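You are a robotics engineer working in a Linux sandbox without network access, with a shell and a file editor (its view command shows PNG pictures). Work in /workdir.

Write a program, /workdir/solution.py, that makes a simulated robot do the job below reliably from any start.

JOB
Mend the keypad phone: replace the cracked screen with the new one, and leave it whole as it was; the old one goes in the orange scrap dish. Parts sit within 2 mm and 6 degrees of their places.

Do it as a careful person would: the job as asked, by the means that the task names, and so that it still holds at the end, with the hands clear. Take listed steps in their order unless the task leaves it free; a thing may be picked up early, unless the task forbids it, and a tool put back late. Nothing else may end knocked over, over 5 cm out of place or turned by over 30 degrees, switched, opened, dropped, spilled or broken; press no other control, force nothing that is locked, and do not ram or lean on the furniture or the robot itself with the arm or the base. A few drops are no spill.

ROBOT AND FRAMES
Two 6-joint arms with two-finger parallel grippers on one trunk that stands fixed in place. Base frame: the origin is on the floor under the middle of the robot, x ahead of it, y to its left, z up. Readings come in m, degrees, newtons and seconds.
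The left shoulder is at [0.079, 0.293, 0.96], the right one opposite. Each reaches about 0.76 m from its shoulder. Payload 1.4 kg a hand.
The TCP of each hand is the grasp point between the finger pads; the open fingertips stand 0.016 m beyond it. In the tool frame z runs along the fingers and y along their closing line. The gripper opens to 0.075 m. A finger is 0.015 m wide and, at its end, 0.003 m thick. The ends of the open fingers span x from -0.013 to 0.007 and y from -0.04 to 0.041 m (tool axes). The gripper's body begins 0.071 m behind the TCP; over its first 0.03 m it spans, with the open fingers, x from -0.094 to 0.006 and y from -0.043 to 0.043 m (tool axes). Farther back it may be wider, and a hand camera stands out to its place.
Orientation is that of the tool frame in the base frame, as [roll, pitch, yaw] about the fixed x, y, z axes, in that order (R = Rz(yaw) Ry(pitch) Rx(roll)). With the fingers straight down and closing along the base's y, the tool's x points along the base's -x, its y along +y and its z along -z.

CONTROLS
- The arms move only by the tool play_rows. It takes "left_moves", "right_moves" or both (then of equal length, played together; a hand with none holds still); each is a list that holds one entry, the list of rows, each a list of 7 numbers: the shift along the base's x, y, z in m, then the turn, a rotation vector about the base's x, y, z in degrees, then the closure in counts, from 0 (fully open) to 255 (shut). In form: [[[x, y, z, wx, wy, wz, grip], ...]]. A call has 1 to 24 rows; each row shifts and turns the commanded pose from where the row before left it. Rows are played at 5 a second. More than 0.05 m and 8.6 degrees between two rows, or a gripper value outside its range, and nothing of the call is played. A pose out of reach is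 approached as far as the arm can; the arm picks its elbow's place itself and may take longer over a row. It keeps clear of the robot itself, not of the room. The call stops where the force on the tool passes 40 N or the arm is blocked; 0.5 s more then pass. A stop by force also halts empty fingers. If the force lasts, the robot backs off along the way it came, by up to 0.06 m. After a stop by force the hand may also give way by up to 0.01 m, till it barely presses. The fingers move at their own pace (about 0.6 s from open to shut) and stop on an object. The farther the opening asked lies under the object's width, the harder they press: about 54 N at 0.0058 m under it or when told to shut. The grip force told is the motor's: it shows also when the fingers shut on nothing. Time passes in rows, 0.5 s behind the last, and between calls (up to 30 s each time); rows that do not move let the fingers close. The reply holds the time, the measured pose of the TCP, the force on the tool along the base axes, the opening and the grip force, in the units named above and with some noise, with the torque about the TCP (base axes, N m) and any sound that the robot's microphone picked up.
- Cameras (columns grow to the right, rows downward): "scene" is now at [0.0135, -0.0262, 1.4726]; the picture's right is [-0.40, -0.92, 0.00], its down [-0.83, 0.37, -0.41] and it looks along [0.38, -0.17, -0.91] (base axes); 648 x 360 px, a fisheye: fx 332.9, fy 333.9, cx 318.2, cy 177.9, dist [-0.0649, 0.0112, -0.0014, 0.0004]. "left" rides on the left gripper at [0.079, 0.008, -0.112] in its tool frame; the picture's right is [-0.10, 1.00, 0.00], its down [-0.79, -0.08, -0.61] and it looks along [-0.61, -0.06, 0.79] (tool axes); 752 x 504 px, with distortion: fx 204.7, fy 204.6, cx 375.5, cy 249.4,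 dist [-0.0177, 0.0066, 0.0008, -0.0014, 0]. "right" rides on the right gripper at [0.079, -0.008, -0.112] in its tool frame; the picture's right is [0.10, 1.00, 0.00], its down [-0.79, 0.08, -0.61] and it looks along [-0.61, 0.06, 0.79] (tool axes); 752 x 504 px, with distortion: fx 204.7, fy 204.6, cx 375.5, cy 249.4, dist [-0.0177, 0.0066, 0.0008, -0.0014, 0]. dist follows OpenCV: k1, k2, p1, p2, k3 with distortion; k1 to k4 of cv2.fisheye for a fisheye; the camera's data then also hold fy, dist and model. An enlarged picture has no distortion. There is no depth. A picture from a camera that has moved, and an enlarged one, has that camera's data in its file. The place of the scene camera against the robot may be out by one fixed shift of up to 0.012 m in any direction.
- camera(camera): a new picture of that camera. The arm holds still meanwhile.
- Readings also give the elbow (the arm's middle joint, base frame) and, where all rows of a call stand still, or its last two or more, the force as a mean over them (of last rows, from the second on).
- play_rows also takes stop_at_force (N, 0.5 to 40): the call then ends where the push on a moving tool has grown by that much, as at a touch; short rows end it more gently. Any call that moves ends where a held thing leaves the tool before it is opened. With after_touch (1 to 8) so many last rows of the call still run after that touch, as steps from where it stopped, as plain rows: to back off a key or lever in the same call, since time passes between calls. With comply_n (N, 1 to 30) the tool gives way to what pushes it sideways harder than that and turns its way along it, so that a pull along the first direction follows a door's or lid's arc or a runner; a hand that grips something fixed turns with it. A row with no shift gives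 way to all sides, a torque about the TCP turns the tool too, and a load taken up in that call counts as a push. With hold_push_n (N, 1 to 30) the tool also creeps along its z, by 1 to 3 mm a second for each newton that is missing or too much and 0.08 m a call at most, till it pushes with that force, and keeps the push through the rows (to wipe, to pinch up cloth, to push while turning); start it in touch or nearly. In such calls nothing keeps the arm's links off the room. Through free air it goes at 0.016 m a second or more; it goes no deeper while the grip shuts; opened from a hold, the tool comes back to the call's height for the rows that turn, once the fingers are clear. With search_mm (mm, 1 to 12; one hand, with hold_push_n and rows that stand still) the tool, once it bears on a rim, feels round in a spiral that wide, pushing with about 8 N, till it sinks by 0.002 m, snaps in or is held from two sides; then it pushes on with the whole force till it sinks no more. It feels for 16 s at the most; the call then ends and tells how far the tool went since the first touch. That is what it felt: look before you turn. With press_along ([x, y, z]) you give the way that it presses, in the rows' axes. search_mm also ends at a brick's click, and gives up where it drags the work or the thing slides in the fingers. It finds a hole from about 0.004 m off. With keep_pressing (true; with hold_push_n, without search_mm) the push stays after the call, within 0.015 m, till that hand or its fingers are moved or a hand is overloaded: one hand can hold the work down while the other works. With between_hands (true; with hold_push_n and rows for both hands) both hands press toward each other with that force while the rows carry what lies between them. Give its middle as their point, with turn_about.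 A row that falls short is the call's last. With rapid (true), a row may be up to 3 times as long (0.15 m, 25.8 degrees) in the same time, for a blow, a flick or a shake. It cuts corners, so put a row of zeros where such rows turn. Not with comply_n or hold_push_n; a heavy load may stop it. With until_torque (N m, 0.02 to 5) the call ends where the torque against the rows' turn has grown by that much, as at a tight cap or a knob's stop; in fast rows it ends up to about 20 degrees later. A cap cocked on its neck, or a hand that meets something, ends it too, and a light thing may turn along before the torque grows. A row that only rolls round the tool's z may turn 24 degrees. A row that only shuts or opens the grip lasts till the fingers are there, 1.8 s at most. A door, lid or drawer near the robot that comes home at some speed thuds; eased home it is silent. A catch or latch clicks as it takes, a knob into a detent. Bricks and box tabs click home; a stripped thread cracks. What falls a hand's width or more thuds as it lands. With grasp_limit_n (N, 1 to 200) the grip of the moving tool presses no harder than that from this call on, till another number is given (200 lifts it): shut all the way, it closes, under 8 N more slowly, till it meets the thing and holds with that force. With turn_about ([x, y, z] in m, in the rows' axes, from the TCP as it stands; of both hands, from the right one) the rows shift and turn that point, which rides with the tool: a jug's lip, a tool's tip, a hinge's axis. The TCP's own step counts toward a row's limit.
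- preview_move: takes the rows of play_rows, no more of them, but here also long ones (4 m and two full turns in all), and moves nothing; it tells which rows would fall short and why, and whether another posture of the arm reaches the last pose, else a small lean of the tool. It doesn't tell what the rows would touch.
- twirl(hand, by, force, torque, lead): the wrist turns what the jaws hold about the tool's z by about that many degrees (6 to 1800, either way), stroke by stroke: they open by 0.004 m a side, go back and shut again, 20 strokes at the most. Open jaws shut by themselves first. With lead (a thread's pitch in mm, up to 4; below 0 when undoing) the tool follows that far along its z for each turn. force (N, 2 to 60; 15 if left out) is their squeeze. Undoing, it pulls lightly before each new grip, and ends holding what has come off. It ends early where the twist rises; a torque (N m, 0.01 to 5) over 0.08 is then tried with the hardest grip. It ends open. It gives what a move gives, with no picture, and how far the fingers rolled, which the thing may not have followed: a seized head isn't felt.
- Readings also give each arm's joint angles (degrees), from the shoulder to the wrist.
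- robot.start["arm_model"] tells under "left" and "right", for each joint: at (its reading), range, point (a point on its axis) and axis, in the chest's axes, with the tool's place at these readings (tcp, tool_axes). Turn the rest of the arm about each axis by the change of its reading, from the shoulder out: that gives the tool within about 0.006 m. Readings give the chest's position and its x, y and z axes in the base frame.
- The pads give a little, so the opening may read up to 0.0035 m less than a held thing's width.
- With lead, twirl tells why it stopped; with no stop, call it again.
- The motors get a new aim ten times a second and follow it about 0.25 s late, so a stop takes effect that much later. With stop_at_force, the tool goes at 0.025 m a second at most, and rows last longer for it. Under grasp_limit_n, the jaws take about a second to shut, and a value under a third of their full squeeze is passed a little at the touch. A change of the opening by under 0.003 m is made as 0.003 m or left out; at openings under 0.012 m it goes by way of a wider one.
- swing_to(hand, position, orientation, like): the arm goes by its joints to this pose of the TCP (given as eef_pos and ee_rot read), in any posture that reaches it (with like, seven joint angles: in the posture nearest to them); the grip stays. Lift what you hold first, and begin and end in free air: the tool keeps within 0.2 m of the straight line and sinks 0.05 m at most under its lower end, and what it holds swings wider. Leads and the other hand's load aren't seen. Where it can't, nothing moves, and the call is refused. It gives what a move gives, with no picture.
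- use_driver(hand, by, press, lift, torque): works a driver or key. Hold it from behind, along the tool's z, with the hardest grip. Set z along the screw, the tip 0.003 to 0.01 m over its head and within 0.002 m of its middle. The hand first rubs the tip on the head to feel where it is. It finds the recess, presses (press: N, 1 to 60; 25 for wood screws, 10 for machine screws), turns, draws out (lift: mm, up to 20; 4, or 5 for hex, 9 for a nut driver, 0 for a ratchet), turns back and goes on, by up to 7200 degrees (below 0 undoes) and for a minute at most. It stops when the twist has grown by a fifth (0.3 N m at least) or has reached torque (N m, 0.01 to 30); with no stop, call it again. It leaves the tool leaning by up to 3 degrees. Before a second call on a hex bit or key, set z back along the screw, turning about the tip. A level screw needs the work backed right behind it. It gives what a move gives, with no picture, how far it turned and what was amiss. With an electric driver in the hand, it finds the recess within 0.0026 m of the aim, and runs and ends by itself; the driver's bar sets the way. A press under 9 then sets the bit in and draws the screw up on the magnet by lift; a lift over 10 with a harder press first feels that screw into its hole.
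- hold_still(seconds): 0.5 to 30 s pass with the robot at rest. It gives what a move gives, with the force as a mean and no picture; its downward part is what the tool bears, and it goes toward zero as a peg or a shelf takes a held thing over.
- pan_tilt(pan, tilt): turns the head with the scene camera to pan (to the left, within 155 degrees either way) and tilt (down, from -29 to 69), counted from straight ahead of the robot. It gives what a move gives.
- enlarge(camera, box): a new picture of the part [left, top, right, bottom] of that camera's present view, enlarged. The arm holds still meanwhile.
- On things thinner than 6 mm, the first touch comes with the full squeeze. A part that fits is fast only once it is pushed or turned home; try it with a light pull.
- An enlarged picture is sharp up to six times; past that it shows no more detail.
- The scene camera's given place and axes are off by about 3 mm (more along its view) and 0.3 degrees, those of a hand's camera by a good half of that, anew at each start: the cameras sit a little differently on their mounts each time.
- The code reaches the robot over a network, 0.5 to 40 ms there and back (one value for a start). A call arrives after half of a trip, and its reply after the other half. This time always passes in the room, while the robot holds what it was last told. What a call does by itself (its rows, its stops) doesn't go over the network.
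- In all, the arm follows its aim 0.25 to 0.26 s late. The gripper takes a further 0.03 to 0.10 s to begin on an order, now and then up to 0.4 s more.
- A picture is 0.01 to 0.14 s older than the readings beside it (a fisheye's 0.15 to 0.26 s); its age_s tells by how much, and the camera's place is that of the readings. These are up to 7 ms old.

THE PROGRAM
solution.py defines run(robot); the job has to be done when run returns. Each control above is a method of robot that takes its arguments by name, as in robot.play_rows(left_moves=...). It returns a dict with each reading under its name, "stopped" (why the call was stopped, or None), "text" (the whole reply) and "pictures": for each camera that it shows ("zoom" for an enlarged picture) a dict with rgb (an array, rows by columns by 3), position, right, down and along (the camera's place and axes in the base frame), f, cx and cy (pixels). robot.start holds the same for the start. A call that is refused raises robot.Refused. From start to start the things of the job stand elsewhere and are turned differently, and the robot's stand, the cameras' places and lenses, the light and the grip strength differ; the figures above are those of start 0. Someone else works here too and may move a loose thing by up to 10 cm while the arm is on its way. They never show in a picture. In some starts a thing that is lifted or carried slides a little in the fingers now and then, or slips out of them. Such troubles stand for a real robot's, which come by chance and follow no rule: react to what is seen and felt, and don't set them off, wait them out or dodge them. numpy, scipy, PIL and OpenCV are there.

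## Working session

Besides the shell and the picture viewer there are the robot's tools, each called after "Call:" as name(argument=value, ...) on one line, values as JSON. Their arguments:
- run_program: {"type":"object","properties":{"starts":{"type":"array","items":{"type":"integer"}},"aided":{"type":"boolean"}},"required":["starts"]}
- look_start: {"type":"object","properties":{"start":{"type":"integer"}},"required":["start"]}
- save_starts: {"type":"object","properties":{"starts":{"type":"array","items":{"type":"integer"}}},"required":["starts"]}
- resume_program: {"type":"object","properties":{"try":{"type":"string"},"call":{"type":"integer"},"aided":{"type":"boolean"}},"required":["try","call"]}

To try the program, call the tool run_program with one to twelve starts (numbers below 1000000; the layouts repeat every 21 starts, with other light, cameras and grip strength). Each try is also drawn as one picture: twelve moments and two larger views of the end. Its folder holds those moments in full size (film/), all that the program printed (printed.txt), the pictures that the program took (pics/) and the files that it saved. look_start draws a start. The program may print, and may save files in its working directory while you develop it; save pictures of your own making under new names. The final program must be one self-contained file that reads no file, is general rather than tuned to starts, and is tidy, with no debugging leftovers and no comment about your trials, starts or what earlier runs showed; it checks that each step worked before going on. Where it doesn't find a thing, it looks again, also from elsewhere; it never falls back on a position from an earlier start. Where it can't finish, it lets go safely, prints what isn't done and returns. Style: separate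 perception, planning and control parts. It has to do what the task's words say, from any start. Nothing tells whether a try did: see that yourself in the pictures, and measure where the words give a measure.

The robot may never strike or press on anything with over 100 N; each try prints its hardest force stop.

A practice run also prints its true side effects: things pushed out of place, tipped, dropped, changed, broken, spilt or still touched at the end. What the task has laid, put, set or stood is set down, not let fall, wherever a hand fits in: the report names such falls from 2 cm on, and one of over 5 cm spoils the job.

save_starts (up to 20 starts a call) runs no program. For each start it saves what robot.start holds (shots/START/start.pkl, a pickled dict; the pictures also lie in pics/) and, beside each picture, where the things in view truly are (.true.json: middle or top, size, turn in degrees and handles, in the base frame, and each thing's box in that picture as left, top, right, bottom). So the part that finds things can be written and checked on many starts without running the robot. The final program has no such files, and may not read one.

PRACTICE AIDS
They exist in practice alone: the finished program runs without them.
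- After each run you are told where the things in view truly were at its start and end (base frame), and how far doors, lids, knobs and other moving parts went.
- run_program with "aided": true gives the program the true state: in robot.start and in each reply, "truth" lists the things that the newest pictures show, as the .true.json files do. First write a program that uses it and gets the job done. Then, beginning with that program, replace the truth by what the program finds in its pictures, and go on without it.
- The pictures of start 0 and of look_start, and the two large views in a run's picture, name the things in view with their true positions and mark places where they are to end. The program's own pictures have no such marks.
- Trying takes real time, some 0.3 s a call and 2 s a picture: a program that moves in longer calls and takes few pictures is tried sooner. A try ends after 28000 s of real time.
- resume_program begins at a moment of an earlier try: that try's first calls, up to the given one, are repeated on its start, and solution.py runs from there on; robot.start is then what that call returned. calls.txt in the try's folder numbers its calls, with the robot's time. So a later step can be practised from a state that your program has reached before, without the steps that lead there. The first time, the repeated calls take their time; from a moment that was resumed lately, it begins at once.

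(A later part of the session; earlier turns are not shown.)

```bash
cd /workdir; cat src/a_geometry.py src/b_shapes.py src/c_perception.py
```

```text
"""Replace the cracked screen of a keypad phone that is clamped in a vise.

The cover and the screen frame (with the keypad in it) come off, the cracked screen goes into the
orange dish, the new one into the pocket, and frame and cover are pressed back on. Every step is
steered and checked by fitting edge models of the parts to the camera's pictures.

Lengths are in mm, angles in degrees and forces in N. A pose is a 4 x 4 matrix.
"""
import itertools
from dataclasses import dataclass, replace

import cv2
import numpy as np
from scipy.spatial.transform import Rotation

# ======================================================================================
# Geometry
# ======================================================================================


def pose(rotation=np.eye(3), position=(0, 0, 0)):
    result = np.eye(4)
    result[:3, :3], result[:3, 3] = rotation, position
    return result


def rotation_by(vector):
    return cv2.Rodrigues(np.radians(np.asarray(vector, float)))[0]


def twist(motion):
    """The pose made of a shift and a rotation vector."""
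    return pose(rotation_by(motion[3:]), motion[:3])


def flat(x=0.0, y=0.0, z=0.0, yaw=0.0):
    return twist((x, y, z, 0, 0, yaw))


def inverse(T):
    return pose(T[:3, :3].T, -T[:3, :3].T @ T[:3, 3])


def apply(T, points):
    return np.asarray(points) @ T[:3, :3].T + T[:3, 3]


def difference(goal, now):
    """The shift and the rotation vector, in the common frame, that lead from one pose to another."""
    turn = Rotation.from_matrix(goal[:3, :3] @ now[:3, :3].T).as_rotvec(degrees=True)
    return np.r_[goal[:3, 3] - now[:3, 3], turn]


def moved(T, motion):
    """The pose after a shift and a turn about its own origin, both in the common frame."""
    return pose(rotation_by(motion[3:]) @ T[:3, :3], T[:3, 3] + motion[:3])


def raised(T, height):
    return flat(z=height) @ T


def offset_from(reference, T):
    """Shift and rotation vector of a pose, seen from the reference."""
    return difference(inverse(reference) @ T, np.eye(4))


def yaw_of(T):
    return np.degrees(np.arctan2(T[1, 0], T[0, 0]))


def slant_of(T):
    return np.degrees(np.arccos(np.clip(T[2, 2], -1, 1)))


def levelled(T):
    return flat(*T[:3, 3], yaw_of(T))


def unit(vectors):
    return vectors / np.maximum(np.linalg.norm(vectors, axis=-1, keepdims=True), 1e-9)


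def within(motion, tolerance):
    return bool(np.all(np.abs(motion) <= tolerance))


# ======================================================================================
# Shapes of the things: the origin is the middle of the underside, x points to the screen's end
# ======================================================================================

# The way the Lab colour changes from the outside of an edge to its inside.
ANY = np.zeros(3)
LIGHT, RED, YELLOW, GREEN, GOLD, ORANGE = unit(np.array(
    [(1, 0, 0), (0, 1, 0.3), (0.3, 0, 1), (0.5, -1, 0.4), (0.5, 0.7, 0.7), (0.4, 0.4, 1)]))


class Shape:
    """Straight edges (start, end, inward, colour hint) and the boxes that hide what is behind them.

    A plain shape has one colour all over, so that only its silhouette shows.
    """

    def __init__(self, edges, solids=(), plain=False):
        self.edges, self.plain = np.array(edges, float), plain
        self.start, self.end, self.inward, self.hint = np.split(self.edges, 4, axis=1)
        self.solids = np.array(solids, float).reshape(-1, 3, 2)
        self.radius = np.abs(np.r_[self.start, self.end][:, :2]).max()
        self.corners = np.array([point for box in self.solids for point in itertools.product(*box)])

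    def joined(self, other, shift):
        """This shape with another one set on it."""
        edges = other.edges + np.r_[shift, shift, np.zeros(6)]
        return Shape(np.r_[self.edges, edges], np.r_[self.solids, other.solids + np.reshape(shift, (3, 1))])


def outline(near, far, half_width, z, hint, trim=1.0, sides="nflr", y=0.0):
    """The edges of a level rectangle: near, far, left and right."""
    left, right = y + half_width, y - half_width
    edges = {"n": [near, right + trim, z, near, left - trim, z, 1, 0, 0],
             "f": [far, right + trim, z, far, left - trim, z, -1, 0, 0],
             "l": [near + trim, left, z, far - trim, left, z, 0, -1, 0],
             "r": [near + trim, right, z, far - trim, right, z, 0, 1, 0]}
    return [np.r_[edges[side], hint] for side in sides]


def discs(xs, ys, z, radius, hint):
    edges = []
    for x, y, angle in itertools.product(xs, ys, np.radians(range(0, 360, 45))):
        out = np.array([np.cos(angle), np.sin(angle), 0])
        middle, along = (x, y, z) + radius * out, np.cross((0, 0, 0.3), out)
        edges.append(np.r_[middle - along, middle + along, -out, hint])
    return edges


def block(half_length, half_width, bottom, top):
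    return -half_length, half_length, -half_width, half_width, bottom, top


def finger_shape(opening):
    """The outlines of both fingers in the hand's frame."""
    lines = [((1, 0.08, 0), (7, 0.08, 0), (0, 0, 1)),
             ((13.82, 0.08, 2.7), (30.32, 0.08, 24.7), (-1, 0, 0)),
             ((-0.59, 3.47, 3.7), (-0.59, 6.29, 19.7), (0, -1, 0)),
             ((-0.94, 7.46, 27.7), (-0.94, 14.51, 44.7), (0, -1, 0)),
             ((-0.51, 0.3, 0.7), (-0.51, 1.5, 0.7), (1, 0, 1))]
    gap = np.array([0, opening / 2, 0])
    return Shape([np.r_[(start + gap) * side, (end + gap) * side, inward * side, -LIGHT]
                  for start, end, inward in lines for side in np.array([(1, 1, 1), (1, -1, 1)])])


def hand_hulls(opening):
    """Convex pieces that cover the fingers and the gripper's body, in the hand's frame."""
    sections = [(-1, 13, 4.5), (22, 30, 8), (50, 53, 18.5), (85, 65, 45)]
    fingers = [[(x, side * (opening / 2 + y), z) for z, front, thick in pair
                for x in (-2, front) for y in (-1, thick)]
               for side in (1, -1) for pair in zip(sections, sections[1:])]
    return fingers + [list(itertools.product((-3, 100), (-46, 46), (84, 100)))]


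VISE = Shape(outline(-75.7, 75.7, 39.3, 7.8, ANY, 2) + discs((-66, 66), (-30, 30), 7.95, 2.87, ANY)
             + outline(56, 68.1, 13.85, 27.65, YELLOW, 1, "flr")
             + outline(-68.1, -56, 13.85, 27.65, YELLOW, 1, "nlr")
             + outline(-55.8, 55.8, 23.8, 22.9, RED, 4),
             [block(75.7, 39.3, 0, 7.8), block(71, 16, 0, 22), block(68, 13.8, 22, 27.6),
              block(55.6, 23.4, 22.4, 30.3)])
BOARD = Shape(outline(-51.5, 2.56, 19.1, 31.1, -RED, 1, "nlr") + outline(-51.5, 2.56, 19.1, 31.4, GREEN, 1, "f")
              + discs(-44.05 + 9 * np.arange(5), (-10.95, 0, 10.95), 31.1, 2.56, GOLD)
              + outline(2.6, 51.7, 19.6, 30.7, -RED, 1, "flr") + outline(4.6, 49.4, 17.45, 31.1, GREEN, 1, "flr"))
SCREEN = Shape(outline(-22, 22, 16.9, 3.95, LIGHT) + outline(-20.5, 20.5, 15.4, 4.2, -LIGHT),
               [block(22, 17, 0, 4)])
FRAME = Shape(outline(-53.9, 53.9, 21.8, 6.2, ANY) + outline(-53.9, 53.9, 21.8, 0, ANY)
              + outline(7, 46.9, 14.9, 6.2, -LIGHT) + outline(-51.7, -2.4, 19.75, 6.2, -LIGHT),
              [block(53.9, 21.8, 0, 6.2)])
KEYPAD = Shape(outline(-21, 21.1, 16, 6.85, LIGHT, 2), [block(21, 16, 2, 6.85)])
COVER = Shape(outline(-56, 56, 23.8, 8.3, ANY, 4) + outline(6.4, 47.4, 15.45, 8.3, -RED)
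              + outline(-48.65, -4.9, 16.7, 8.3, -RED) + outline(50.6, 52.1, 5.9, 8.3, -RED, 0.3, "nf"),
              [block(56, 23.8, 0, 8.3)])
MAT = Shape(outline(-95, 95, 65, 3, LIGHT, 3), [block(95, 65, 0, 3)])
DISH = Shape(outline(-45, 45, 37.5, 19.7, ORANGE, 7) + outline(-43.2, 43.2, 35.7, 0.5, ORANGE, 7),
             [block(45, 37.5, 0, 20)], plain=True)


@dataclass(frozen=True)
class Part:
    """A part of the phone: where it sits, and how it is gripped and put back."""
    shape: Shape
    seat: np.ndarray    # its place in the vise's frame
    width: float
    heel: float         # where along it the fingertips' heels go
    bite: tuple         # the least and the most that they may stay above its underside
    squeeze: float
    entry: float        # the height over its seat from which it may touch the phone
    snaps: bool         # whether it has to be pressed home


PARTS = {
    "cracked screen": Part(SCREEN, flat(27, 0, 31.1), 34, -3, (0.3, 2.6), 20, 1.5, False),
    "new screen": Part(SCREEN, flat(27, 0, 31.1), 34, -3, (0.5, 2.5), 20, 1.5, False),
    "frame": Part(FRAME.joined(KEYPAD, (-27, 0, 2.7)), flat(0, 0, 30.3), 43.6, -9, (0.7, 3.7), 35, 5, True),
    "cover": Part(COVER, flat(0, 0, 30.3), 47.6, -4, (1.2, 5.0), 35, 7, True),
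}
FRAME_REST = flat(30, 31, 13)       # on the mat
DISH_FLOOR = flat(z=4)


# ======================================================================================
# Perception: fitting shapes to pictures
# ======================================================================================

FIXED = (1e-3,) * 6
LOOSE = (3, 3, 2, 2, 2, 3)


@dataclass(eq=False)
class Thing:
    """A shape at a pose: in the base frame or, while it is held, in the hand's frame."""
    name: str
    shape: Shape
    pose: np.ndarray
    slack: tuple = LOOSE    # how far the pose may be off, along and about its own axes
    held: bool = False
    match: float = 0.0      # the share of its visible edges that the last picture confirmed


class View:
    """An undistorted picture in Lab colours, with the parts that the fingers hide marked."""

    def __init__(self, picture):
        lab = cv2.cvtColor(picture["rgb"].astype(np.float32) / 255, cv2.COLOR_RGB2Lab)
        self.lab = cv2.GaussianBlur(lab, (0, 0), 0.8)
        self.f = picture["f"]
        self.centre = np.array([picture["cx"], picture["cy"]])
        self.clear = np.zeros(lab.shape[:2], np.uint8)
        self.clear[6:-6, 6:-6] = 1

    def pixels(self, points):
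        return self.f * points[..., :2] / np.maximum(points[..., 2:], 1) + self.centre

    def hide(self, points):
        hull = cv2.convexHull(np.round(self.pixels(points)).astype(np.int32))
        cv2.fillConvexPoly(self.clear, hull, 0)

    def shows(self, points):
        size = np.array(self.clear.shape[::-1])
        column, row = np.clip(self.pixels(points), 0, size - 1).astype(int).T
        return (self.clear[row, column] > 0) & (points[:, 2] > 20)

    def from_above(self, image, T, half, cell):
        """The image as it falls on the xy plane of T (camera frame), `half` cells to each side."""
        lens = np.array([[self.f, 0, self.centre[0]], [0, self.f, self.centre[1]], [0, 0, 1]])
        corner = apply(T, (-half * cell, -half * cell, 0))
        mapping = lens @ np.column_stack([T[:3, 0] * cell, T[:3, 1] * cell, corner])
        return cv2.warpPerspective(image, mapping, (2 * half + 1,) * 2,
                                   flags=cv2.INTER_LINEAR | cv2.WARP_INVERSE_MAP)


def camera_pose(picture):
    axes = np.column_stack([picture["right"], picture["down"], picture["along"]])
    return pose(Rotation.from_matrix(axes).as_matrix(), 1000 * np.array(picture["position"]))


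def hidden_by(shape, T, points, margin):
    """Which of the points (camera frame) lie behind the solids of a shape at T."""
    local = apply(inverse(T), points)[:, None]
    rays = unit(inverse(T)[:3, 3] - local)
    rays[np.abs(rays) < 1e-9] = 1e-9
    low = (shape.solids[:, :, 0] - margin - local) / rays
    high = (shape.solids[:, :, 1] + margin - local) / rays
    enter, leave = np.minimum(low, high).max(axis=2), np.maximum(low, high).min(axis=2)
    return (leave > np.maximum(enter, 1.2 if margin > 0 else 0)).any(axis=1)


def edge_points(shape, T, counts):
    """Evenly spread points of the edges that the shape does not hide itself, and their edges."""
    edge = np.repeat(np.arange(len(counts)), counts)
    share = np.concatenate([(np.arange(n) + 0.5) / n for n in counts])
    points = shape.start[edge] + share[:, None] * (shape.end - shape.start)[edge]
    keep = ~hidden_by(shape, T, apply(T, points), -0.35)
    if shape.plain:
        wall_faces_away = ((inverse(T)[:3, 3] - points) * shape.inward[edge]).sum(axis=1) > 0
        keep = wall_faces_away == (points[:, 2] > shape.corners[:, 2].mean())
    return points[keep], edge[keep]


def rise(change, hint):
    """How strongly a change of colour runs the way of the hint; without a hint any way counts."""
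    along = np.maximum((change * hint).sum(axis=-1), 0)
    return np.where(hint.any(axis=-1), along, np.linalg.norm(change, axis=-1))


class Trace:
    """The steps of colour that a picture has across the visible edges of one shape."""

    def __init__(self, view, shape, T, others, reach):
        self.view, self.reach = view, reach
        spans = view.pixels(apply(T, shape.end)) - view.pixels(apply(T, shape.start))
        counts = np.clip(np.linalg.norm(spans, axis=1) / 9, 1, 60).astype(int)
        points, edge = edge_points(shape, T, counts)
        keep = view.shows(apply(T, points))
        for other, where in others:
            keep &= ~hidden_by(other, where, apply(T, points), 0.4)
        self.points, edge = points[keep], edge[keep]
        self.crosswise = np.abs(shape.inward[edge, 0]) > 0.5
        if not keep.any():
            return
        self.base = view.pixels(apply(T, self.points))
        along = unit(spans[edge])
        across = along[:, ::-1] * (-1, 1)
        inside = view.pixels(apply(T, self.points + 0.1 * shape.inward[edge])) - self.base
        self.across = across * np.sign((inside * across).sum(axis=1, keepdims=True))

        steps = np.arange(-reach - 2, reach + 2.01, 0.5)
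        line = self.base[:, None] + steps[None, :, None] * self.across[:, None]
        profile = np.mean([cv2.remap(view.lab, (line + k * along[:, None]).astype(np.float32), None,
                                     cv2.INTER_LINEAR, borderMode=cv2.BORDER_REPLICATE)
                           for k in (-3, -1.5, 0, 1.5, 3)], axis=0)
        strength = rise(profile[:, 2:] - profile[:, :-2], shape.hint[edge][:, None])
        before, here, after = strength[:, :-2], strength[:, 1:-1], strength[:, 2:]
        peak = (here >= before) & (here > after) & (here > 1.0)
        vertex = steps[2:-2] + 0.25 * (before - after) / np.minimum(before - 2 * here + after, -1e-6)
        self.places, self.strength = np.where(peak, vertex, 0), np.where(peak, here, 0)

    def compare(self, T):
        """With the shape at T: each point's miss in pixels, its weight, and its pixels per mm."""
        points = apply(T, self.points)
        place = ((self.view.pixels(points) - self.base) * self.across).sum(axis=1)
        misses = self.places - place[:, None]
        merit = self.strength * np.exp(-0.5 * (misses / (self.reach / 1.5)) ** 2)
        best = np.arange(len(points)), merit.argmax(axis=1)
        weight = np.minimum(self.strength[best] / 4, 1) / (1 + (misses[best] / (self.reach / 5)) ** 2)
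        depthwise = -(self.across * points[:, :2]).sum(axis=1) / points[:, 2]
        slope = np.column_stack([self.across, depthwise]) * self.view.f / points[:, 2:]
        return misses[best], weight, slope

    def match(self, T):
        """The share of the points that lie on an edge; lengthwise and crosswise edges count alike."""
        miss, weight, _ = self.compare(T)
        hit = (np.abs(miss) < 1.3) & (weight > 0)
        shares = [(hit[group].sum() + 0.5) / (group.sum() + 2) for group in (self.crosswise, ~self.crosswise)]
        return float(np.sqrt(np.prod(shares)))


def adjust(view, shape, guess, slack, others, reaches=(14, 9, 6, 4, 3)):
    """The pose near a guess at which a shape fits the picture best, and its match (camera frame)."""
    T, stiffness = guess, 1 / np.square(slack)
    for reach in reaches:
        trace = Trace(view, shape, T, others, reach)
        if not len(trace.points):
            return T, 0.0
        for _ in range(4):
            miss, weight, slope = trace.compare(T)
            slope = slope @ T[:3, :3]
            rows = np.hstack([slope, np.radians(np.cross(trace.points, slope))])
            weighted = rows.T * weight / (0.5 * reach) ** 2
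            pull = weighted @ miss - stiffness * offset_from(guess, T)
            T = T @ twist(np.linalg.solve(weighted @ rows + np.diag(stiffness), pull))
    return T, trace.match(T)


def candidates(view, camera, shape, guess, span, cell, turns=(0,), lifts=(0,), count=1):
    """The likeliest poses of a shape that is slid, turned and lifted about a guess."""
    reach, border = int(span / cell), int(shape.radius / cell) + 2
    size = 2 * reach + 1
    per_cell = view.f * cell / np.linalg.norm(guess[:3, 3] - camera[:3, 3])
    image = cv2.GaussianBlur(view.lab, (0, 0), 0.6 * per_cell)
    counts = np.ceil(np.linalg.norm(shape.end - shape.start, axis=1) / 9).astype(int)
    found = []
    for lift, turn in itertools.product(lifts, turns):
        trial = guess @ flat(z=lift, yaw=turn)
        T = inverse(camera) @ trial
        points, edges = edge_points(shape, T, counts)
        total = np.zeros((size, size), np.float32)
        for height in np.unique(points[:, 2]):
            plane = (T @ flat(z=height), reach + border, cell)
            top = view.from_above(image, *plane)
            unseen = cv2.erode(view.from_above(view.clear, *plane), None) == 0
            slopes = [cv2.Sobel(top, -1, *order, scale=1 / 8) for order in ((1, 0), (0, 1))]
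            for edge in np.unique(edges[points[:, 2] == height]):
                change = cv2.addWeighted(slopes[0], shape.inward[edge, 0], slopes[1], shape.inward[edge, 1], 0)
                hint = shape.hint[edge].astype(np.float32)
                score = np.maximum(change @ hint, 0) if hint.any() else np.linalg.norm(change, axis=2)
                score /= score + 2
                score[unseen] = 0.3
                for x, y in np.round(points[edges == edge, :2] / cell).astype(int) + border:
                    total += score[y:y + size, x:x + size]
        for _ in range(count):
            _, best, _, (x, y) = cv2.minMaxLoc(total)
            found.append((best / max(len(points), 1), trial @ flat((x - reach) * cell, (y - reach) * cell)))
            cv2.circle(total, (x, y), int(10 / cell), 0, -1)
    distinct = []
    for _, T in sorted(found, key=lambda item: -item[0]):
        if len(distinct) < count and not any(within(offset_from(other, T), (8, 8, 60, 90, 90, 15)) for other in distinct):
            distinct.append(T)
    return distinct
```

```bash
cd /workdir; cat src/d_bench.py src/e_planning.py
```

```text
# ======================================================================================
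# Perception: what lies where on the bench
# ======================================================================================

SEEN = 0.6          # the share of a thing's edges that a picture has to confirm
REST_HEIGHTS = (0, 4, 8, 14, 31)    # table, mat or dish, the vise's plate, the mat's blocks, the phone
MAP_HALF, MAP_CELL = 130, 2.0


def box_around(points, lens, smallest):
    """The part of a camera's picture that covers points given in its frame."""
    slope = np.hypot(points[:, 0], points[:, 1]) / np.maximum(points[:, 2], 1)
    spread = np.arctan(slope) if lens["model"] == "fisheye" else slope
    pixels = lens["f"] * unit(points[:, :2]) * np.c_[spread] + (lens["cx"], lens["cy"])
    size = np.array(lens["rgb"].shape[1::-1])
    low, high = np.clip([pixels.min(axis=0), pixels.max(axis=0)], 0, size - 1)
    half = np.minimum(np.maximum((high - low) / 2, smallest / 2), size / 2 - 1)
    middle = np.clip((low + high) / 2, half, size - 1 - half)
    return [int(value) for value in np.r_[middle - half, middle + half]]


def square(T, span):
    return apply(T, list(itertools.product((-span, span), (-span, span), (0,))))


class Shot:
    """One picture, with the pose of what carried the camera and the camera's mount on it."""

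    def __init__(self, view, carrier, mount=np.eye(4)):
        self.view, self.carrier, self.mount = view, carrier, mount

    @property
    def camera(self):
        return self.carrier @ self.mount

    def camera_for(self, thing):
        """The camera's pose in the frame in which the thing's pose is given."""
        return self.mount if thing.held else self.camera

    def seen(self, thing):
        return inverse(self.camera_for(thing)) @ thing.pose

    def fit(self, thing, others=()):
        """A copy of the thing at the pose that fits the picture; the others may hide parts of it."""
        hiding = [(other.shape, self.seen(other)) for other in others]
        T, match = adjust(self.view, thing.shape, self.seen(thing), thing.slack, hiding)
        return replace(thing, pose=self.camera_for(thing) @ T, match=match)

    def find(self, thing, span, cell, turns, lifts, count=3, others=()):
        """Fitted copies of a thing at its pose and at the likeliest poses around, the best first."""
        trials = candidates(self.view, self.camera_for(thing), thing.shape, thing.pose, span, cell, turns, lifts, count)
        fits = [self.fit(replace(thing, pose=T), others) for T in [thing.pose] + trials]
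        return sorted(fits, key=lambda fit: -fit.match)


class Cameras:
    def __init__(self, robot):
        self.robot, self.lenses = robot, dict(robot.start["pictures"])

    def turn_head(self, pan, tilt):
        self.robot.pan_tilt(pan=pan, tilt=tilt)
        self.lenses["scene"] = self.robot.camera(camera="scene")["pictures"]["scene"]

    def from_head(self, points):
        lens = self.lenses["scene"]
        box = box_around(apply(inverse(camera_pose(lens)), points), lens, 100)
        picture = self.robot.enlarge(camera="scene", box=box)["pictures"]["zoom"]
        return Shot(View(picture), camera_pose(picture))

    def from_hand(self, arm, points, hide_hand=True):
        box = box_around(apply(inverse(arm.hand @ arm.mount), points), self.lenses[arm.side], 120)
        view = View(self.robot.enlarge(camera=arm.side, box=box)["pictures"]["zoom"])
        for hull in hand_hulls(arm.opening) if hide_hand else ():
            view.hide(apply(inverse(arm.mount), hull))
        return Shot(view, arm.hand, arm.mount)


def is_cracked(shot, screen):
    """Cracks show as fine bright lines in the otherwise smooth glass."""
    plane = (shot.seen(screen) @ flat(z=4), 50, 0.25)
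    glass = shot.view.from_above(shot.view.lab[..., 0].copy(), *plane)
    lines = (glass - cv2.medianBlur(cv2.GaussianBlur(glass, (0, 0), 2), 5)) > 4
    return lines[shot.view.from_above(shot.view.clear, *plane) > 0].mean() > 0.02


def open_table(shot, vise, half, cell):
    """A map, about the vise, of the bare table top: smooth ground that borders on the vise."""
    plane = (inverse(shot.camera) @ vise, half, cell)
    top = cv2.GaussianBlur(shot.view.from_above(shot.view.lab, *plane), (0, 0), 1.0)
    slope = np.linalg.norm([cv2.Sobel(top, -1, *order, scale=1 / 8) for order in ((1, 0), (0, 1))], axis=(0, 3))
    smooth = (slope < 1.8) & (shot.view.from_above(shot.view.clear, *plane) > 0)
    labels = cv2.connectedComponents(smooth.astype(np.uint8), connectivity=4)[1]
    y, x = np.abs(np.mgrid[-half:half + 1, -half:half + 1]) * cell
    beyond_vise = np.maximum(x - VISE.solids[0, 0, 1], y - VISE.solids[0, 1, 1])
    around = labels[(beyond_vise > 8) & (beyond_vise < 25) & smooth]
    table = (labels == np.bincount(around).argmax()).astype(np.uint8)
    return cv2.morphologyEx(table, cv2.MORPH_CLOSE, np.ones((5, 5), np.uint8))


class Lost(Exception):
    """A thing is not where it was expected."""

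    def __init__(self, name):
        super().__init__(f"the {name} is not where it was expected")
        self.name = name


class Bench:
    """What is known about the things; every look brings it up to date."""

    WORK_AREA = flat(480, 50, 750)
    HEAD_POSES = ((10, 58), (-20, 55), (35, 55), (0, 40))

    def __init__(self, robot):
        self.cameras = Cameras(robot)
        self.vise, self.table, self.things = None, None, {}
        self.seated = ["cracked screen", "frame", "cover"]

    def phone(self, without=None):
        """The vise with all that sits in it."""
        shape = VISE.joined(BOARD, (0, 0, 0))
        for name in self.seated:
            if name != without:
                shape = shape.joined(PARTS[name].shape, PARTS[name].seat[:3, 3])
        return Thing("phone", shape, self.vise, (8, 8, 8, 4, 4, 4))

    def survey(self):
        """Find the phone, the mat, the dish and the new screen with the head's camera."""
        wanted = [Thing("mat", MAT, None), Thing("dish", DISH, None), Thing("new screen", SCREEN, None)]
        for head in self.HEAD_POSES:
            self.cameras.turn_head(*head)
            shot = self.cameras.from_head(square(self.WORK_AREA if self.vise is None else self.vise, 300))
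            if self.vise is None and not self.find_phone(shot):
                continue
            wanted = [thing for thing in wanted if not self.scan(shot, replace(thing, pose=self.vise), 290, 1.5)]
            if not wanted:
                return
        raise Lost("phone" if self.vise is None else wanted[0].name)

    def find_phone(self, shot):
        guess = Thing("phone", VISE.joined(COVER, PARTS["cover"].seat[:3, 3]), self.WORK_AREA, (9, 9, 30, .3, .3, 9))
        for turns, lifts in ((range(-6, 7, 6), (-25, 0, 25)), (range(-42, 43, 6), range(-100, 101, 25))):
            phone = shot.find(guess, 280, 2, turns, lifts)[0]
            if phone.match > SEEN:
                phone = self.cameras.from_head(square(phone.pose, 90)).find(phone, 10, 1, (0,), (-10, 0, 10), 1)[0]
                self.vise = levelled(phone.pose)
                self.table = open_table(shot, self.vise, MAP_HALF, MAP_CELL)
                for name in self.seated:
                    self.things[name] = Thing(name, PARTS[name].shape, self.vise @ PARTS[name].seat)
                return True
        return False

    def scan(self, shot, thing, span, cell):
        """Search a wide picture for a thing that lies flat; tells whether it is there."""
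        guess = replace(thing, pose=flat(*thing.pose[:2, 3], self.vise[2, 3], yaw_of(thing.pose)),
                        slack=(9, 9, 2, 1, 1, 9))
        step = int(np.clip(300 / thing.shape.radius, 3, 9))
        half_turn = 180 if thing.name in ("frame", "cover") else 90
        lifts = REST_HEIGHTS if thing.name in PARTS else (0,)
        twins = [other for other in self.things.values() if other.shape is thing.shape and other.name != thing.name]
        for fit in shot.find(guess, span, cell, range(-half_turn, half_turn, step), lifts, 4):
            if fit.match > SEEN and all(np.linalg.norm(offset_from(twin.pose, fit.pose)[:2]) > 20 for twin in twins):
                self.things[thing.name] = replace(fit, slack=LOOSE)
                return True
        return False

    def calibrate(self, arm):
        """Measure, against a plain background, where the hand's camera sits over the fingertips."""
        mounts = []
        for opening in (60, 46, 32):
            arm.jaws(opening)
            fingers = Thing("fingers", finger_shape(arm.opening), np.eye(4), (2, 2, 2, .2, .2, .2), held=True)
            corners = itertools.product((-3, 25), (-45, 45), (-5, 45))
            fit = self.cameras.from_hand(arm, apply(arm.hand, list(corners)), hide_hand=False).fit(fingers)
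            if fit.match > 0.5:
                mounts.append(offset_from(arm.mount, inverse(fit.pose) @ arm.mount))
        if not mounts:
            raise Lost("fingers")
        arm.mount = arm.mount @ twist(np.median(mounts, axis=0))

    def follow(self, shot, name):
        """Bring the pose of a held part up to date."""
        part = self.things[name]
        fit = shot.fit(part)
        if fit.match < min(part.match - 0.1, 0.8) or fit.match < SEEN:
            fit = shot.find(part, 20, 0.7, (0,), (-3, 0), 2)[0]
        if fit.match < 0.4:
            raise Lost(name)
        self.things[name] = fit
        return [fit]

    def sight_load(self, arm, name):
        points = apply(arm.hand @ self.things[name].pose, self.things[name].shape.corners * 1.3)
        self.follow(self.cameras.from_hand(arm, points), name)

    def sight_phone(self, arm, held=None, span=0, close_up=None):
        """Look at the phone, which tells where the hand truly is, and at what the hand holds."""
        points = apply(self.vise, VISE.corners) if close_up is None else square(close_up, 36)
        if held:
            points = np.r_[points, apply(arm.hand @ self.things[held].pose, self.things[held].shape.corners)]
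        shot = self.cameras.from_hand(arm, square(self.vise, 75 + span) if span > 20 else points)
        others = self.follow(shot, held) if held else []
        fit = shot.fit(self.phone(), others)
        if span or fit.match < SEEN:
            span = max(span, 12)
            fit = shot.find(self.phone(), span, 1.0 + span / 60, np.array([-.2, 0, .2]) * span,
                            np.array([-.4, -.2, 0, .2, .4]) * span, 3, others)[0]
        if fit.match < 0.45:
            raise Lost("phone")
        arm.correct(self.vise @ inverse(fit.pose) @ arm.hand)
        shot.carrier = arm.hand
        return shot

    def sight_seat(self, arm, name):
        """Look closely at a held part over its seat."""
        part = PARTS[name]
        self.sight_phone(arm, name, close_up=self.vise @ part.seat if part.shape is SCREEN else None)

    def take_as_seated(self, arm, name):
        """Check that a part lies flat in its seat and, if so, count it to the phone."""
        seat = self.vise @ PARTS[name].seat
        part = replace(self.things[name], pose=seat)
        shot = self.cameras.from_hand(arm, apply(self.vise, VISE.corners))
        phone = shot.find(self.phone(), 12, 1.2, (0,), (-3, 0, 3), 2, [part])[0]
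        arm.correct(self.vise @ inverse(phone.pose) @ arm.hand)
        shot.carrier = arm.hand
        self.things[name] = shot.find(part, 8, 1, (0,), (0, 3), 2)[0]
        log("seated", name, phone.match, self.things[name].match, offset_from(seat, self.things[name].pose))
        if self.things[name].match > 0.5 and within(offset_from(seat, self.things[name].pose), (0.9, 0.8, 0.7, 1.8, 1.3, 1.5)):
            self.seated.append(name)
        return name in self.seated

    def in_dish(self, name):
        return within(offset_from(self.things["dish"].pose @ DISH_FLOOR, self.things[name].pose)[:3], (24, 20, 7))

    def sight(self, arm, name, held=None, span=14):
        """Look closely at a thing near its known place."""
        thing = self.things[name]
        if name in self.seated:
            shot = self.sight_phone(arm, held, span, thing.pose if thing.shape is SCREEN and not span else None)
            fit = shot.fit(replace(thing, pose=self.vise @ PARTS[name].seat, slack=(.5, .5, .1, .1, .1, .5)))
        else:
            points = square(thing.pose, thing.shape.radius + span)
            shot = self.cameras.from_hand(arm, np.r_[points, square(arm.hand, 30)])
            others = self.follow(shot, held) if held else []
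            fit = shot.fit(thing, others)
            if span or fit.match < SEEN:
                fit = shot.find(thing, max(span, 8), 1, (-5, 0, 5), np.linspace(-0.8, 0.8, 7) * max(span, 8), 3, others)[0]
            if fit.match < 0.5 or name == "new screen" and is_cracked(shot, fit):
                raise Lost(name)
        self.things[name] = replace(fit, slack=LOOSE)
        return shot



# ======================================================================================
# Planning: grips, heights and places
# ======================================================================================

STEEPEST = 30       # the most that the fingers may lean toward the robot
CLEARANCE = 9       # over the phone's top, for all that is carried


def leaning(lean):
    return twist((0, 0, 0, 0, -lean, 0))


def elbow_at(chain, hand):
    """How far an arm's elbow is bent at a pose; 0 if that is out of reach or at a joint's limit."""
    angles, miss = chain.solve(hand, chain.zero)
    return angles[2] if miss < 0.5 and np.all((angles > chain.low + 5) & (angles < chain.high - 5)) else 0


def least_bend(chain, places, lean):
    return min(elbow_at(chain, raised(place, height) @ leaning(lean)) for place in places for height in (0, 25))


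def best_lean(chain, places):
    """The smallest lean that keeps the elbow well bent at all places: a stretched arm trembles."""
    for lean in range(4, STEEPEST, 2):
        if least_bend(chain, places, lean) > 72:
            return lean
    return STEEPEST


def reaches(chain, places):
    return least_bend(chain, places, best_lean(chain, places)) > 42


def grip_on(part, lean):
    """The hand's pose in the frame of a part."""
    return flat(part.heel, 0, np.mean(part.bite)) @ leaning(lean)


def with_lean(chain, place):
    """The hand's pose at a place, leaning as far as the arm needs it to."""
    return place @ leaning(best_lean(chain, [place]))


def carrying_height(bench):
    return bench.vise[2, 3] + bench.phone().shape.corners[:, 2].max() + CLEARANCE


def free_places(bench, name, yaws):
    """Places on the bare table with room for a part and the fingers, the handiest first."""
    free = bench.table.copy()
    for thing in bench.things.values():
        if thing.name != name and not thing.held:
            cells = apply(inverse(bench.vise) @ thing.pose, thing.shape.corners)[:, :2] / MAP_CELL + MAP_HALF
            cv2.fillConvexPoly(free, cv2.convexHull(np.round(cells).astype(np.int32)), 0)
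    room = cv2.distanceTransform(np.pad(free[1:-1, 1:-1], 1), cv2.DIST_L2, 3) * MAP_CELL
    length, width = PARTS[name].shape.solids[0, :2, 1]
    points = [(x, y, 0) for x in np.linspace(-length, length, 9) for y in (-width, 0, width)]
    points += [(x, y, 0) for x in (-5, 15) for y in (-width - 10, width + 10)]
    places = []
    for x, y, yaw in itertools.product(range(-180, 61, 6), range(-180, 181, 6), yaws):
        place = flat(x, y, 0, yaw)
        column, row = np.clip(apply(place, points)[:, :2] / MAP_CELL + MAP_HALF, 0, 2 * MAP_HALF).astype(int).T
        margin = room[row, column].min()
        if margin > 3:
            places.append((min(margin, 16) - 0.06 * np.hypot(x, y) - 0.01 * abs(yaw), bench.vise @ place))
    return [place for _, place in sorted(places, key=lambda item: -item[0])]


def spot_in_dish(chain, dish):
    """The handiest pose for a screen in the dish's frame, or None if the arm reaches none."""
    spots = [DISH_FLOOR @ flat(yaw=side + turn) for side in (0, 90, 180, 270) for turn in (-15, 0, 15)]
    spots = [spot for spot in spots if abs(yaw_of(dish @ spot)) < 75 and reaches(chain, [dish @ spot])]
    return max(spots, key=lambda spot: least_bend(chain, [dish @ spot], STEEPEST), default=None)
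```

```bash
cd /workdir; cat src/f_control.py src/g_skills.py
```

```text
# ======================================================================================
# Control: one soft arm
# ======================================================================================

# The hand's frame: x ahead, z up along the fingers, the origin midway between the fingertips' heels.
HAND_IN_TOOL = pose(np.diag([-1.0, 1, -1]), (5.5, 0, 15.5))
WIDEST = 75.0


def tool_pose(reply, side):
    rotation = Rotation.from_euler("xyz", reply[f"{side}_ee_rot"], degrees=True).as_matrix()
    return pose(rotation, 1000 * np.array(reply[f"{side}_eef_pos"]))


class Chain:
    """The kinematics of an arm."""

    def __init__(self, start, side):
        model = start["arm_model"][side]
        chest = pose(np.array(start["chest axes"]).T, 1000 * np.array(start["chest position"]))
        self.used = np.linalg.norm(model["axis"], axis=1) > 0.5
        self.zero = np.array(model["at"])[self.used]
        self.low, self.high = np.array(model["range"])[self.used].T
        self.points = apply(chest, 1000 * np.array(model["point"])[self.used])
        self.axes = unit(np.array(model["axis"])[self.used] @ chest[:3, :3].T)
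        tool = chest @ pose(np.array(model["tool_axes"]).T, 1000 * np.array(model["tcp"]))
        self.home = pose(Rotation.from_matrix(tool[:3, :3]).as_matrix(), tool[:3, 3]) @ HAND_IN_TOOL
        self.shift = np.zeros(3)

    def forward(self, angles, tip=np.eye(4)):
        """The pose of a frame that rides with the hand, and its motion per degree of each joint."""
        T, points, axes = np.eye(4), [], []
        for axis, point, angle in zip(self.axes, self.points, angles - self.zero):
            points.append(apply(T, point))
            axes.append(T[:3, :3] @ axis)
            rotation = rotation_by(axis * angle)
            T = T @ pose(rotation, point - rotation @ point)
        T = T @ self.home @ tip
        jacobian = np.hstack([np.radians(np.cross(axes, T[:3, 3] - points)), axes]).T
        return pose(T[:3, :3], T[:3, 3] + self.shift), jacobian

    def solve(self, goal, angles):
        """The joint angles that bring the hand nearest to a pose, and by how much they miss it."""
        weights = np.array([1, 1, 1, 3, 3, 3])
        for _ in range(50):
            T, jacobian = self.forward(angles)
            miss, jacobian = difference(goal, T) * weights, jacobian * weights[:, None]
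            if np.linalg.norm(miss) < 0.005:
                break
            step = np.linalg.solve(jacobian.T @ jacobian + 0.02 * np.eye(6), jacobian.T @ miss)
            angles = np.clip(angles + np.clip(step, -15, 15), self.low, self.high)
        return angles, np.linalg.norm(miss)


class Friction:
    """Learns by how much each joint's aim must lead it: a steady part and one with the motion."""

    def __init__(self):
        self.lead = np.column_stack([np.zeros(6), (0.27, 0.33, 0.15, 0.15, 0.25, 0.12)])
        self.doubt = np.tile(np.diag([0.3, 0.08]) ** 2, (6, 1, 1))

    def ahead(self, way):
        return self.lead[:, 0] + self.lead[:, 1] * way

    def forget(self):
        self.doubt[:, 0, 0] += 0.5

    def learn(self, way, lead, travel):
        scatter = np.array([0.08, 0.16, 0.4, 0.3, 0.1, 0.1]) * (1 + min(travel, 10) / 10)
        self.doubt[:, 0, 0] += (0.1 * scatter) ** 2 + 0.002 * travel
        for joint in np.flatnonzero(way):
            row = np.array([1, way[joint]])
            spread = self.doubt[joint] @ row
            gain = spread / (row @ spread + scatter[joint] ** 2)
            self.lead[joint] += gain * np.clip(lead[joint] - row @ self.lead[joint], -1, 1)
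            self.doubt[joint] -= np.outer(gain, spread)


class Interrupted(Exception):
    """The robot ended a move early."""


class Arm:
    """Moves a hand by its joints, making up for their offsets, play, friction and softness."""

    PLAY = np.array([0.13, 0, 0, 0, 0.05, 0.03])
    SCATTER = np.array([0.05, 0.07, 0.13, 0.12, 0.07, 0.06])
    STIFFNESS = np.radians([80e3, 80e3, 80e3, 30e3, 20e3, 20e3]) * np.radians(1)
    DOUBT = np.array([2, 2, 2, 2, 2, 2, 6, 6, 6]) ** 2     # of the joints' offsets and the base's shift

    def __init__(self, robot, side):
        self.robot, self.side = robot, side
        self.chain, self.friction = Chain(robot.start, side), Friction()
        hand = tool_pose(robot.start, side) @ HAND_IN_TOOL
        self.mount = inverse(hand) @ camera_pose(robot.start["pictures"][side])
        self.offset, self.play = np.zeros(6), np.zeros(6)
        self.motors = self.chain.zero
        self.read(robot.start)
        self.aim, self.unsent = self.motors, np.zeros(6)
        self.grip, self.heard = 255 * max(0.0, 1 - self.opening / WIDEST), ""

    @property
    def angles(self):
        return self.motors - self.play + self.offset

    @property
    def hand(self):
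        return self.chain.forward(self.angles)[0]

    def read(self, reply):
        angles = np.array(reply[f"{self.side}_joint angles"])[self.chain.used]
        motors, _ = self.chain.solve(flat(*self.chain.shift) @ tool_pose(reply, self.side) @ HAND_IN_TOOL, angles)
        self.play = np.clip(self.play + motors - self.motors, -self.PLAY, self.PLAY)
        self.motors, self.opening = motors, 1000 * reply[f"{self.side}_opening"]

    def correct(self, hand):
        """Take the pose at which a picture shows the hand as the true one."""
        for _ in range(4):
            T, jacobian = self.chain.forward(self.angles)
            effect = np.hstack([jacobian, np.eye(6, 3)])
            spread = effect * self.DOUBT
            change = spread.T @ np.linalg.solve(spread @ effect.T, difference(hand, T))
            self.offset, self.chain.shift = self.offset + change[:6], self.chain.shift + change[6:]

    def error(self, goal, tip):
        return offset_from(goal, self.hand @ tip)

    def rows_to(self, aims):
        """Rows that lead through the aims. The robot takes them in steps of 0.1 mm and 0.01 degrees."""
        tools = [self.chain.forward(aim, inverse(HAND_IN_TOOL))[0] for aim in [self.aim, *aims]]
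        rows = []
        for before, after in zip(tools, tools[1:]):
            motion = difference(after, before)
            count = 1 + int(max(np.linalg.norm(motion[:3]) / 45, np.linalg.norm(motion[3:]) / 8))
            for _ in range(count):
                due = self.unsent + motion / count
                step = np.r_[due[:3].round(1), due[3:].round(2)]
                self.unsent = due - step
                rows.append([*(step[:3] / 1000).tolist(), *step[3:].tolist(), float(self.grip)])
        return rows

    def play_aims(self, aims, **options):
        """Command the joint angles one after the other, as a rule in one row each."""
        rows = self.rows_to(aims)
        for first in range(0, len(rows), 24):
            reply = self.robot.play_rows(**{f"{self.side}_moves": [rows[first:first + 24]]}, **options)
            self.read(reply)
            self.heard += str(reply.get("heard", ""))
            if reply["stopped"] or "out of reach" in reply["text"]:
                self.aim = self.slack_aim()
                self.friction.forget()
                raise Interrupted(reply["stopped"] or "out of reach")
        self.aim = aims[-1]

    def glide(self, path, lead, way, speed):
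        """Follow a path of joint angles, given by its share from 0 to 1, and come to a soft stop."""
        def aim(share):
            return path(share) - self.offset + lead - 0.2 * way * (1 - share)

        motion = difference(self.chain.forward(aim(1))[0], self.chain.forward(aim(0))[0])
        seconds = max(np.linalg.norm(motion[:3]) / speed, np.linalg.norm(motion[3:]) / 30)
        times = np.linspace(0, 1, max(7, int(9 * seconds) + 2))[1:]
        self.play_aims([aim(1 - (1 - t) ** 3 * (1 + 3 * t)) for t in times])

    def move(self, goal, speed=100):
        """Take the hand to a pose in a straight line."""
        start, origin = self.angles, self.hand
        motion = difference(goal, origin)
        knots = [start]
        for share in np.linspace(0, 1, int(np.linalg.norm(motion) / 20) + 2)[1:]:
            angles, miss = self.chain.solve(moved(origin, motion * share), knots[-1])
            if miss > 2:
                raise Interrupted("out of reach")
            knots.append(angles)
        knots = np.array(knots)
        way = np.sign(np.round(knots[-1] - knots[-2], 1))
        shares = np.linspace(0, 1, len(knots))
        self.glide(lambda share: np.array([np.interp(share, shares, joint) for joint in knots.T]),
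                   self.friction.ahead(way), way, speed)
        self.friction.learn(way, self.aim - self.motors + self.play, np.abs(knots[-1] - start).max())

    def correction(self, goal, tip, tolerance):
        """A small change of only those joints that gain more than their scatter costs."""
        T, jacobian = self.chain.forward(self.angles, tip)
        weights = np.kron(np.eye(2), goal[:3, :3].T) / np.reshape(tolerance, (6, 1))
        miss, jacobian = weights @ difference(goal, T), weights @ jacobian
        options = []
        for chosen in map(np.array, itertools.product((0, 1), repeat=6)):
            used = jacobian * chosen
            change = np.linalg.solve(used.T @ used + 0.02 * np.eye(6), used.T @ miss)
            cost = np.sum((miss - used @ change) ** 2) + 0.5 * np.sum((used * self.SCATTER) ** 2)
            options.append((cost if chosen.any() else np.inf, change))
        return min(options, key=lambda option: option[0])[1]

    def nudge(self, goal, tip, tolerance):
        change = self.correction(goal, tip, tolerance)
        start, way = self.angles, np.sign(change)
        self.glide(lambda share: start + share * change, self.friction.ahead(way), way, 30)
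        self.friction.learn(way, self.aim - self.motors + self.play, np.abs(change).max())

    def creep(self, goal, tip, tolerance):
        """Go so slowly that the arm's own tremor lets a part find its way into its place."""
        change = self.correction(goal, tip, tolerance)
        start = self.angles - self.offset + self.friction.ahead(np.clip(change / 0.2, -1, 1))
        self.play_aims([start + share * change for share in np.linspace(0, 1, 24)])

    def settle(self, goal, tip, tolerance, tries=4):
        """Nudge, by the motors' readings, until a frame of the hand is at its goal."""
        for _ in range(tries):
            self.nudge(goal, tip, tolerance)
            if within(self.error(goal, tip), tolerance):
                break

    def bearing(self, goal, tip, force):
        """The aim with which a frame of the hand, held up at its goal, pushes down with a force."""
        angles = self.chain.solve(goal @ inverse(tip), self.angles)[0]
        downward = -self.chain.forward(angles, tip)[1][2]
        way = np.tanh(downward) * np.sign(force)
        return angles - self.offset + self.friction.ahead(way) + force * downward / self.STIFFNESS

    def shift_aim(self, aim, speed=25):
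        motion = difference(self.chain.forward(aim)[0], self.chain.forward(self.aim)[0])
        rows = 2 + int(5 * np.linalg.norm(motion) / speed)
        self.play_aims(np.linspace(self.aim, aim, rows + 1)[1:])

    def slack_aim(self):
        """The aim at which the joints rest where they are, without any pull."""
        return self.motors - self.play + self.friction.ahead(0)

    def relax(self):
        self.shift_aim(self.slack_aim(), 60)

    def jaws(self, opening, force=200):
        self.grip = 255 * float(np.clip(1 - opening / WIDEST, 0, 1))
        self.play_aims([self.aim], grasp_limit_n=force)


# ======================================================================================
# Control: what a hand can do
# ======================================================================================


class Missed(Exception):
    """A step did not have its effect."""


class Hand:
    """Picks, carries, sets down and inserts parts with one arm, guided by its camera."""

    RESTS = {"left": flat(250, 360, 1015), "right": flat(250, -300, 1015)}

    def __init__(self, robot, side, bench):
        self.arm, self.bench, self.held = Arm(robot, side), bench, None
        self.at_work = self.calibrated = False

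    @property
    def load(self):
        """The pose of the held part in the hand's frame."""
        return self.bench.things[self.held].pose

    # ---- getting about

    def rise(self, height):
        if self.arm.hand[2, 3] < height - 3:
            self.arm.move(raised(self.arm.hand, height - self.arm.hand[2, 3]), 60)

    def retract(self):
        if self.at_work:
            self.rise(carrying_height(self.bench) + 25)
        self.arm.move(self.RESTS[self.arm.side], 200)
        self.at_work = False

    def come_in(self, place):
        """Come in high over a place and learn from the phone where the hand truly is."""
        self.arm.move(with_lean(self.arm.chain, flat(*place[:2, 3], self.bench.vise[2, 3] + 100)), 200)
        self.bench.sight_phone(self.arm, span=40)
        self.at_work = True

    def travel(self, goal):
        """Take the hand to a pose, by a way that clears the things on the bench."""
        arm, height = self.arm, carrying_height(self.bench)
        if self.held:
            lowest = apply(goal @ self.load, PARTS[self.held].shape.corners)[:, 2].min()
            height += max(goal[2, 3] - lowest, 0)
        else:
            height += 10
        if not within(difference(goal, arm.hand), (12, 12, np.inf, 10, 10, 10)):
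            self.rise(height)
            if goal[2, 3] < height - 3:
                arm.move(raised(goal, height - goal[2, 3]))
        arm.move(goal)

    def align(self, goal, tip, tolerance):
        if not within(self.arm.error(goal, tip), tolerance):
            self.arm.settle(goal, tip, tolerance)

    def calibrate(self):
        self.travel(with_lean(self.arm.chain, self.bench.things["mat"].pose @ flat(-80, 10, 45)))
        self.bench.sight(self.arm, "mat")
        self.bench.calibrate(self.arm)
        self.calibrated = True

    # ---- taking a part

    def approach(self, name, onward):
        """Hover over a part. Returns the grip on it that also suits the places where it is to go."""
        arm, bench = self.arm, self.bench
        for _ in range(3):
            grip = grip_on(PARTS[name], best_lean(arm.chain, [bench.things[name].pose, *onward]))
            self.travel(raised(bench.things[name].pose @ grip, 28))
            bench.sight(arm, name)
            if within(arm.error(raised(bench.things[name].pose, 28), inverse(grip)), 12):
                break
        return grip

    def pick(self, name, onward):
        arm, bench, part = self.arm, self.bench, PARTS[name]
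        in_pocket = part.shape is SCREEN and name in bench.seated
        by_touch = in_pocket or not self.calibrated
        gape = part.width + (3 if in_pocket else 9)
        over = flat(z=part.shape.solids[0, 2, 1] - np.mean(part.bite) + 3)
        arm.jaws(gape)
        grip = self.approach(name, onward)
        tip = inverse(grip)
        for _ in range(5):
            arm.move(bench.things[name].pose @ over @ grip, 40)
            bench.sight(arm, name, span=0)
            goal = bench.things[name].pose
            if by_touch:
                self.align(goal @ over, tip, (1.5, 0.6, 1.5, 0.7, 2, 1.5))
                arm.creep(goal, tip, (1, 0.3, 0.6, 0.7, 2, 1.5))
                arm.shift_aim(arm.bearing(goal, tip, 1.5))
            else:
                self.align(goal, tip, (1.5, 1.2, 0.5, 0.7, 2, 1.5))
                arm.relax()
            before = arm.error(goal, tip)
            arm.jaws(0, part.squeeze)
            bite = offset_from(goal, arm.hand)[2] if self.calibrated else np.mean(part.bite)
            log("grip", name, arm.opening, bite, before, arm.error(goal, tip))
            if self.feels(name) and part.bite[0] < bite < part.bite[1]:
                return self.lift(name)
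            arm.jaws(gape)
        raise Missed(f"the jaws got no good grip on the {name}")

    def feels(self, name):
        return -2.5 < self.arm.opening - PARTS[name].width < 0.7

    def lift(self, name):
        """Pull ever harder until the gripped part comes up."""
        arm, bench, start = self.arm, self.bench, self.arm.hand
        x, _, z, _, pitch, _ = offset_from(start, bench.things[name].pose)
        bench.things[name] = replace(bench.things[name], pose=twist((x, 0, z, 0, pitch, 0)), held=True, match=1.0)
        self.held = name
        if name in bench.seated:
            bench.seated.remove(name)
        for force in (0.1, 2, 4, 7, 11, 16):
            arm.shift_aim(arm.bearing(raised(start, 14), np.eye(4), -force))
            if arm.hand[2, 3] > start[2, 3] + 8:
                return bench.sight_load(arm, name)
        raise Missed(f"the {name} does not come up")

    # ---- putting it down

    def forget_load(self):
        """Note the held part as lying where the hand last had it."""
        self.bench.things[self.held] = replace(self.bench.things[self.held], pose=self.arm.hand @ self.load, held=False)
        self.held = None

    def let_go(self):
        arm, name = self.arm, self.held
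        arm.relax()
        self.forget_load()
        arm.jaws(PARTS[name].width + 7)
        arm.move(raised(arm.hand, 22), 40)
        self.bench.sight(arm, name, span=8)

    def hold_over(self, place, height):
        self.travel(raised(place, height) @ inverse(self.load))

    def set_down(self, place):
        """Lower the held part until something bears it, and let go."""
        arm, name = self.arm, self.held
        self.hold_over(place, 12)
        self.bench.sight_load(arm, name)
        self.align(raised(place, 8), self.load, (2, 2, 4, 1.5, 1.5, 2))
        arm.creep(place, self.load, (1, 1, 1, 1, 1, 1))
        for depth in (0, 5, 10):
            arm.shift_aim(arm.bearing(raised(place, -depth), self.load, 2.5))
            error = arm.error(place, self.load)
            log("touch", name, error)
            if error[2] > 9:
                raise Missed(f"something is in the way of the {name}")
            if error[2] > -depth - 2.5:
                return self.let_go()
        raise Missed(f"nothing bears the {name}")

    def put_on(self, holder, spot, height):
        """Set the held part down on a spot of the mat or the dish, after a fresh look at that."""
        things = self.bench.things
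        self.hold_over(things[holder].pose @ spot, height)
        self.bench.sight(self.arm, holder, self.held)
        self.set_down(things[holder].pose @ spot)

    # ---- putting it into the phone

    def line_up(self, name, goal):
        """Look and correct until the held part hangs exactly at a pose over its seat."""
        tolerance = (0.5, 0.4, 2, 0.7, 0.7, 0.35)
        for _ in range(4):
            self.bench.sight_seat(self.arm, name)
            if within(self.arm.error(goal, self.load), tolerance):
                return
            self.arm.settle(goal, self.load, tolerance)

    def sink_in(self, name, seat):
        """Lower the part onto its seat with next to no force; tells whether it went in."""
        arm, part = self.arm, PARTS[name]
        for depth in (0.7, 1.5):
            arm.creep(raised(seat, -depth), self.load, (0.3, 0.3, 0.6, 0.8, 0.8, 0.4))
            self.bench.sight_seat(arm, name)
            error = arm.error(seat, self.load)
            held_up = max(part.entry - inverse(self.load)[2, 3], 0) if part.shape is SCREEN else 0
            log("sink", name, error, offset_from(np.eye(4), self.load)[[0, 2, 4]], self.bench.things[name].match)
            if within(error, (0.6, 0.6, max(1.1, held_up + 0.4), 2, 2, 1.2)):
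                return True
        return False

    def press_home(self, name, seat):
        arm = self.arm
        arm.heard = ""
        for force in (8, 14, 20, 26, 32):
            arm.shift_aim(arm.bearing(seat, self.load, force), 30)
            log("press", force, arm.error(seat, self.load), arm.heard)
            if "snap" in arm.heard or "click" in arm.heard:
                return True
        arm.relax()
        return False

    def insert(self):
        arm, bench, name = self.arm, self.bench, self.held
        part, seat = PARTS[name], bench.vise @ PARTS[name].seat
        over = raised(seat, part.entry + 3)
        self.hold_over(seat, carrying_height(bench) - seat[2, 3])
        bench.sight_phone(arm, name, span=12)
        for _ in range(12):
            arm.move(over @ inverse(self.load), 30)
            self.line_up(name, over)
            if self.sink_in(name, seat) and (not part.snaps or self.press_home(name, seat)):
                break
            arm.relax()
            arm.move(raised(arm.hand, 4), 20)
        else:
            raise Missed(f"the {name} does not go in")
        self.let_go()
        if not bench.take_as_seated(arm, name):
            raise Missed(f"the {name} does not lie flat in its place")
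```

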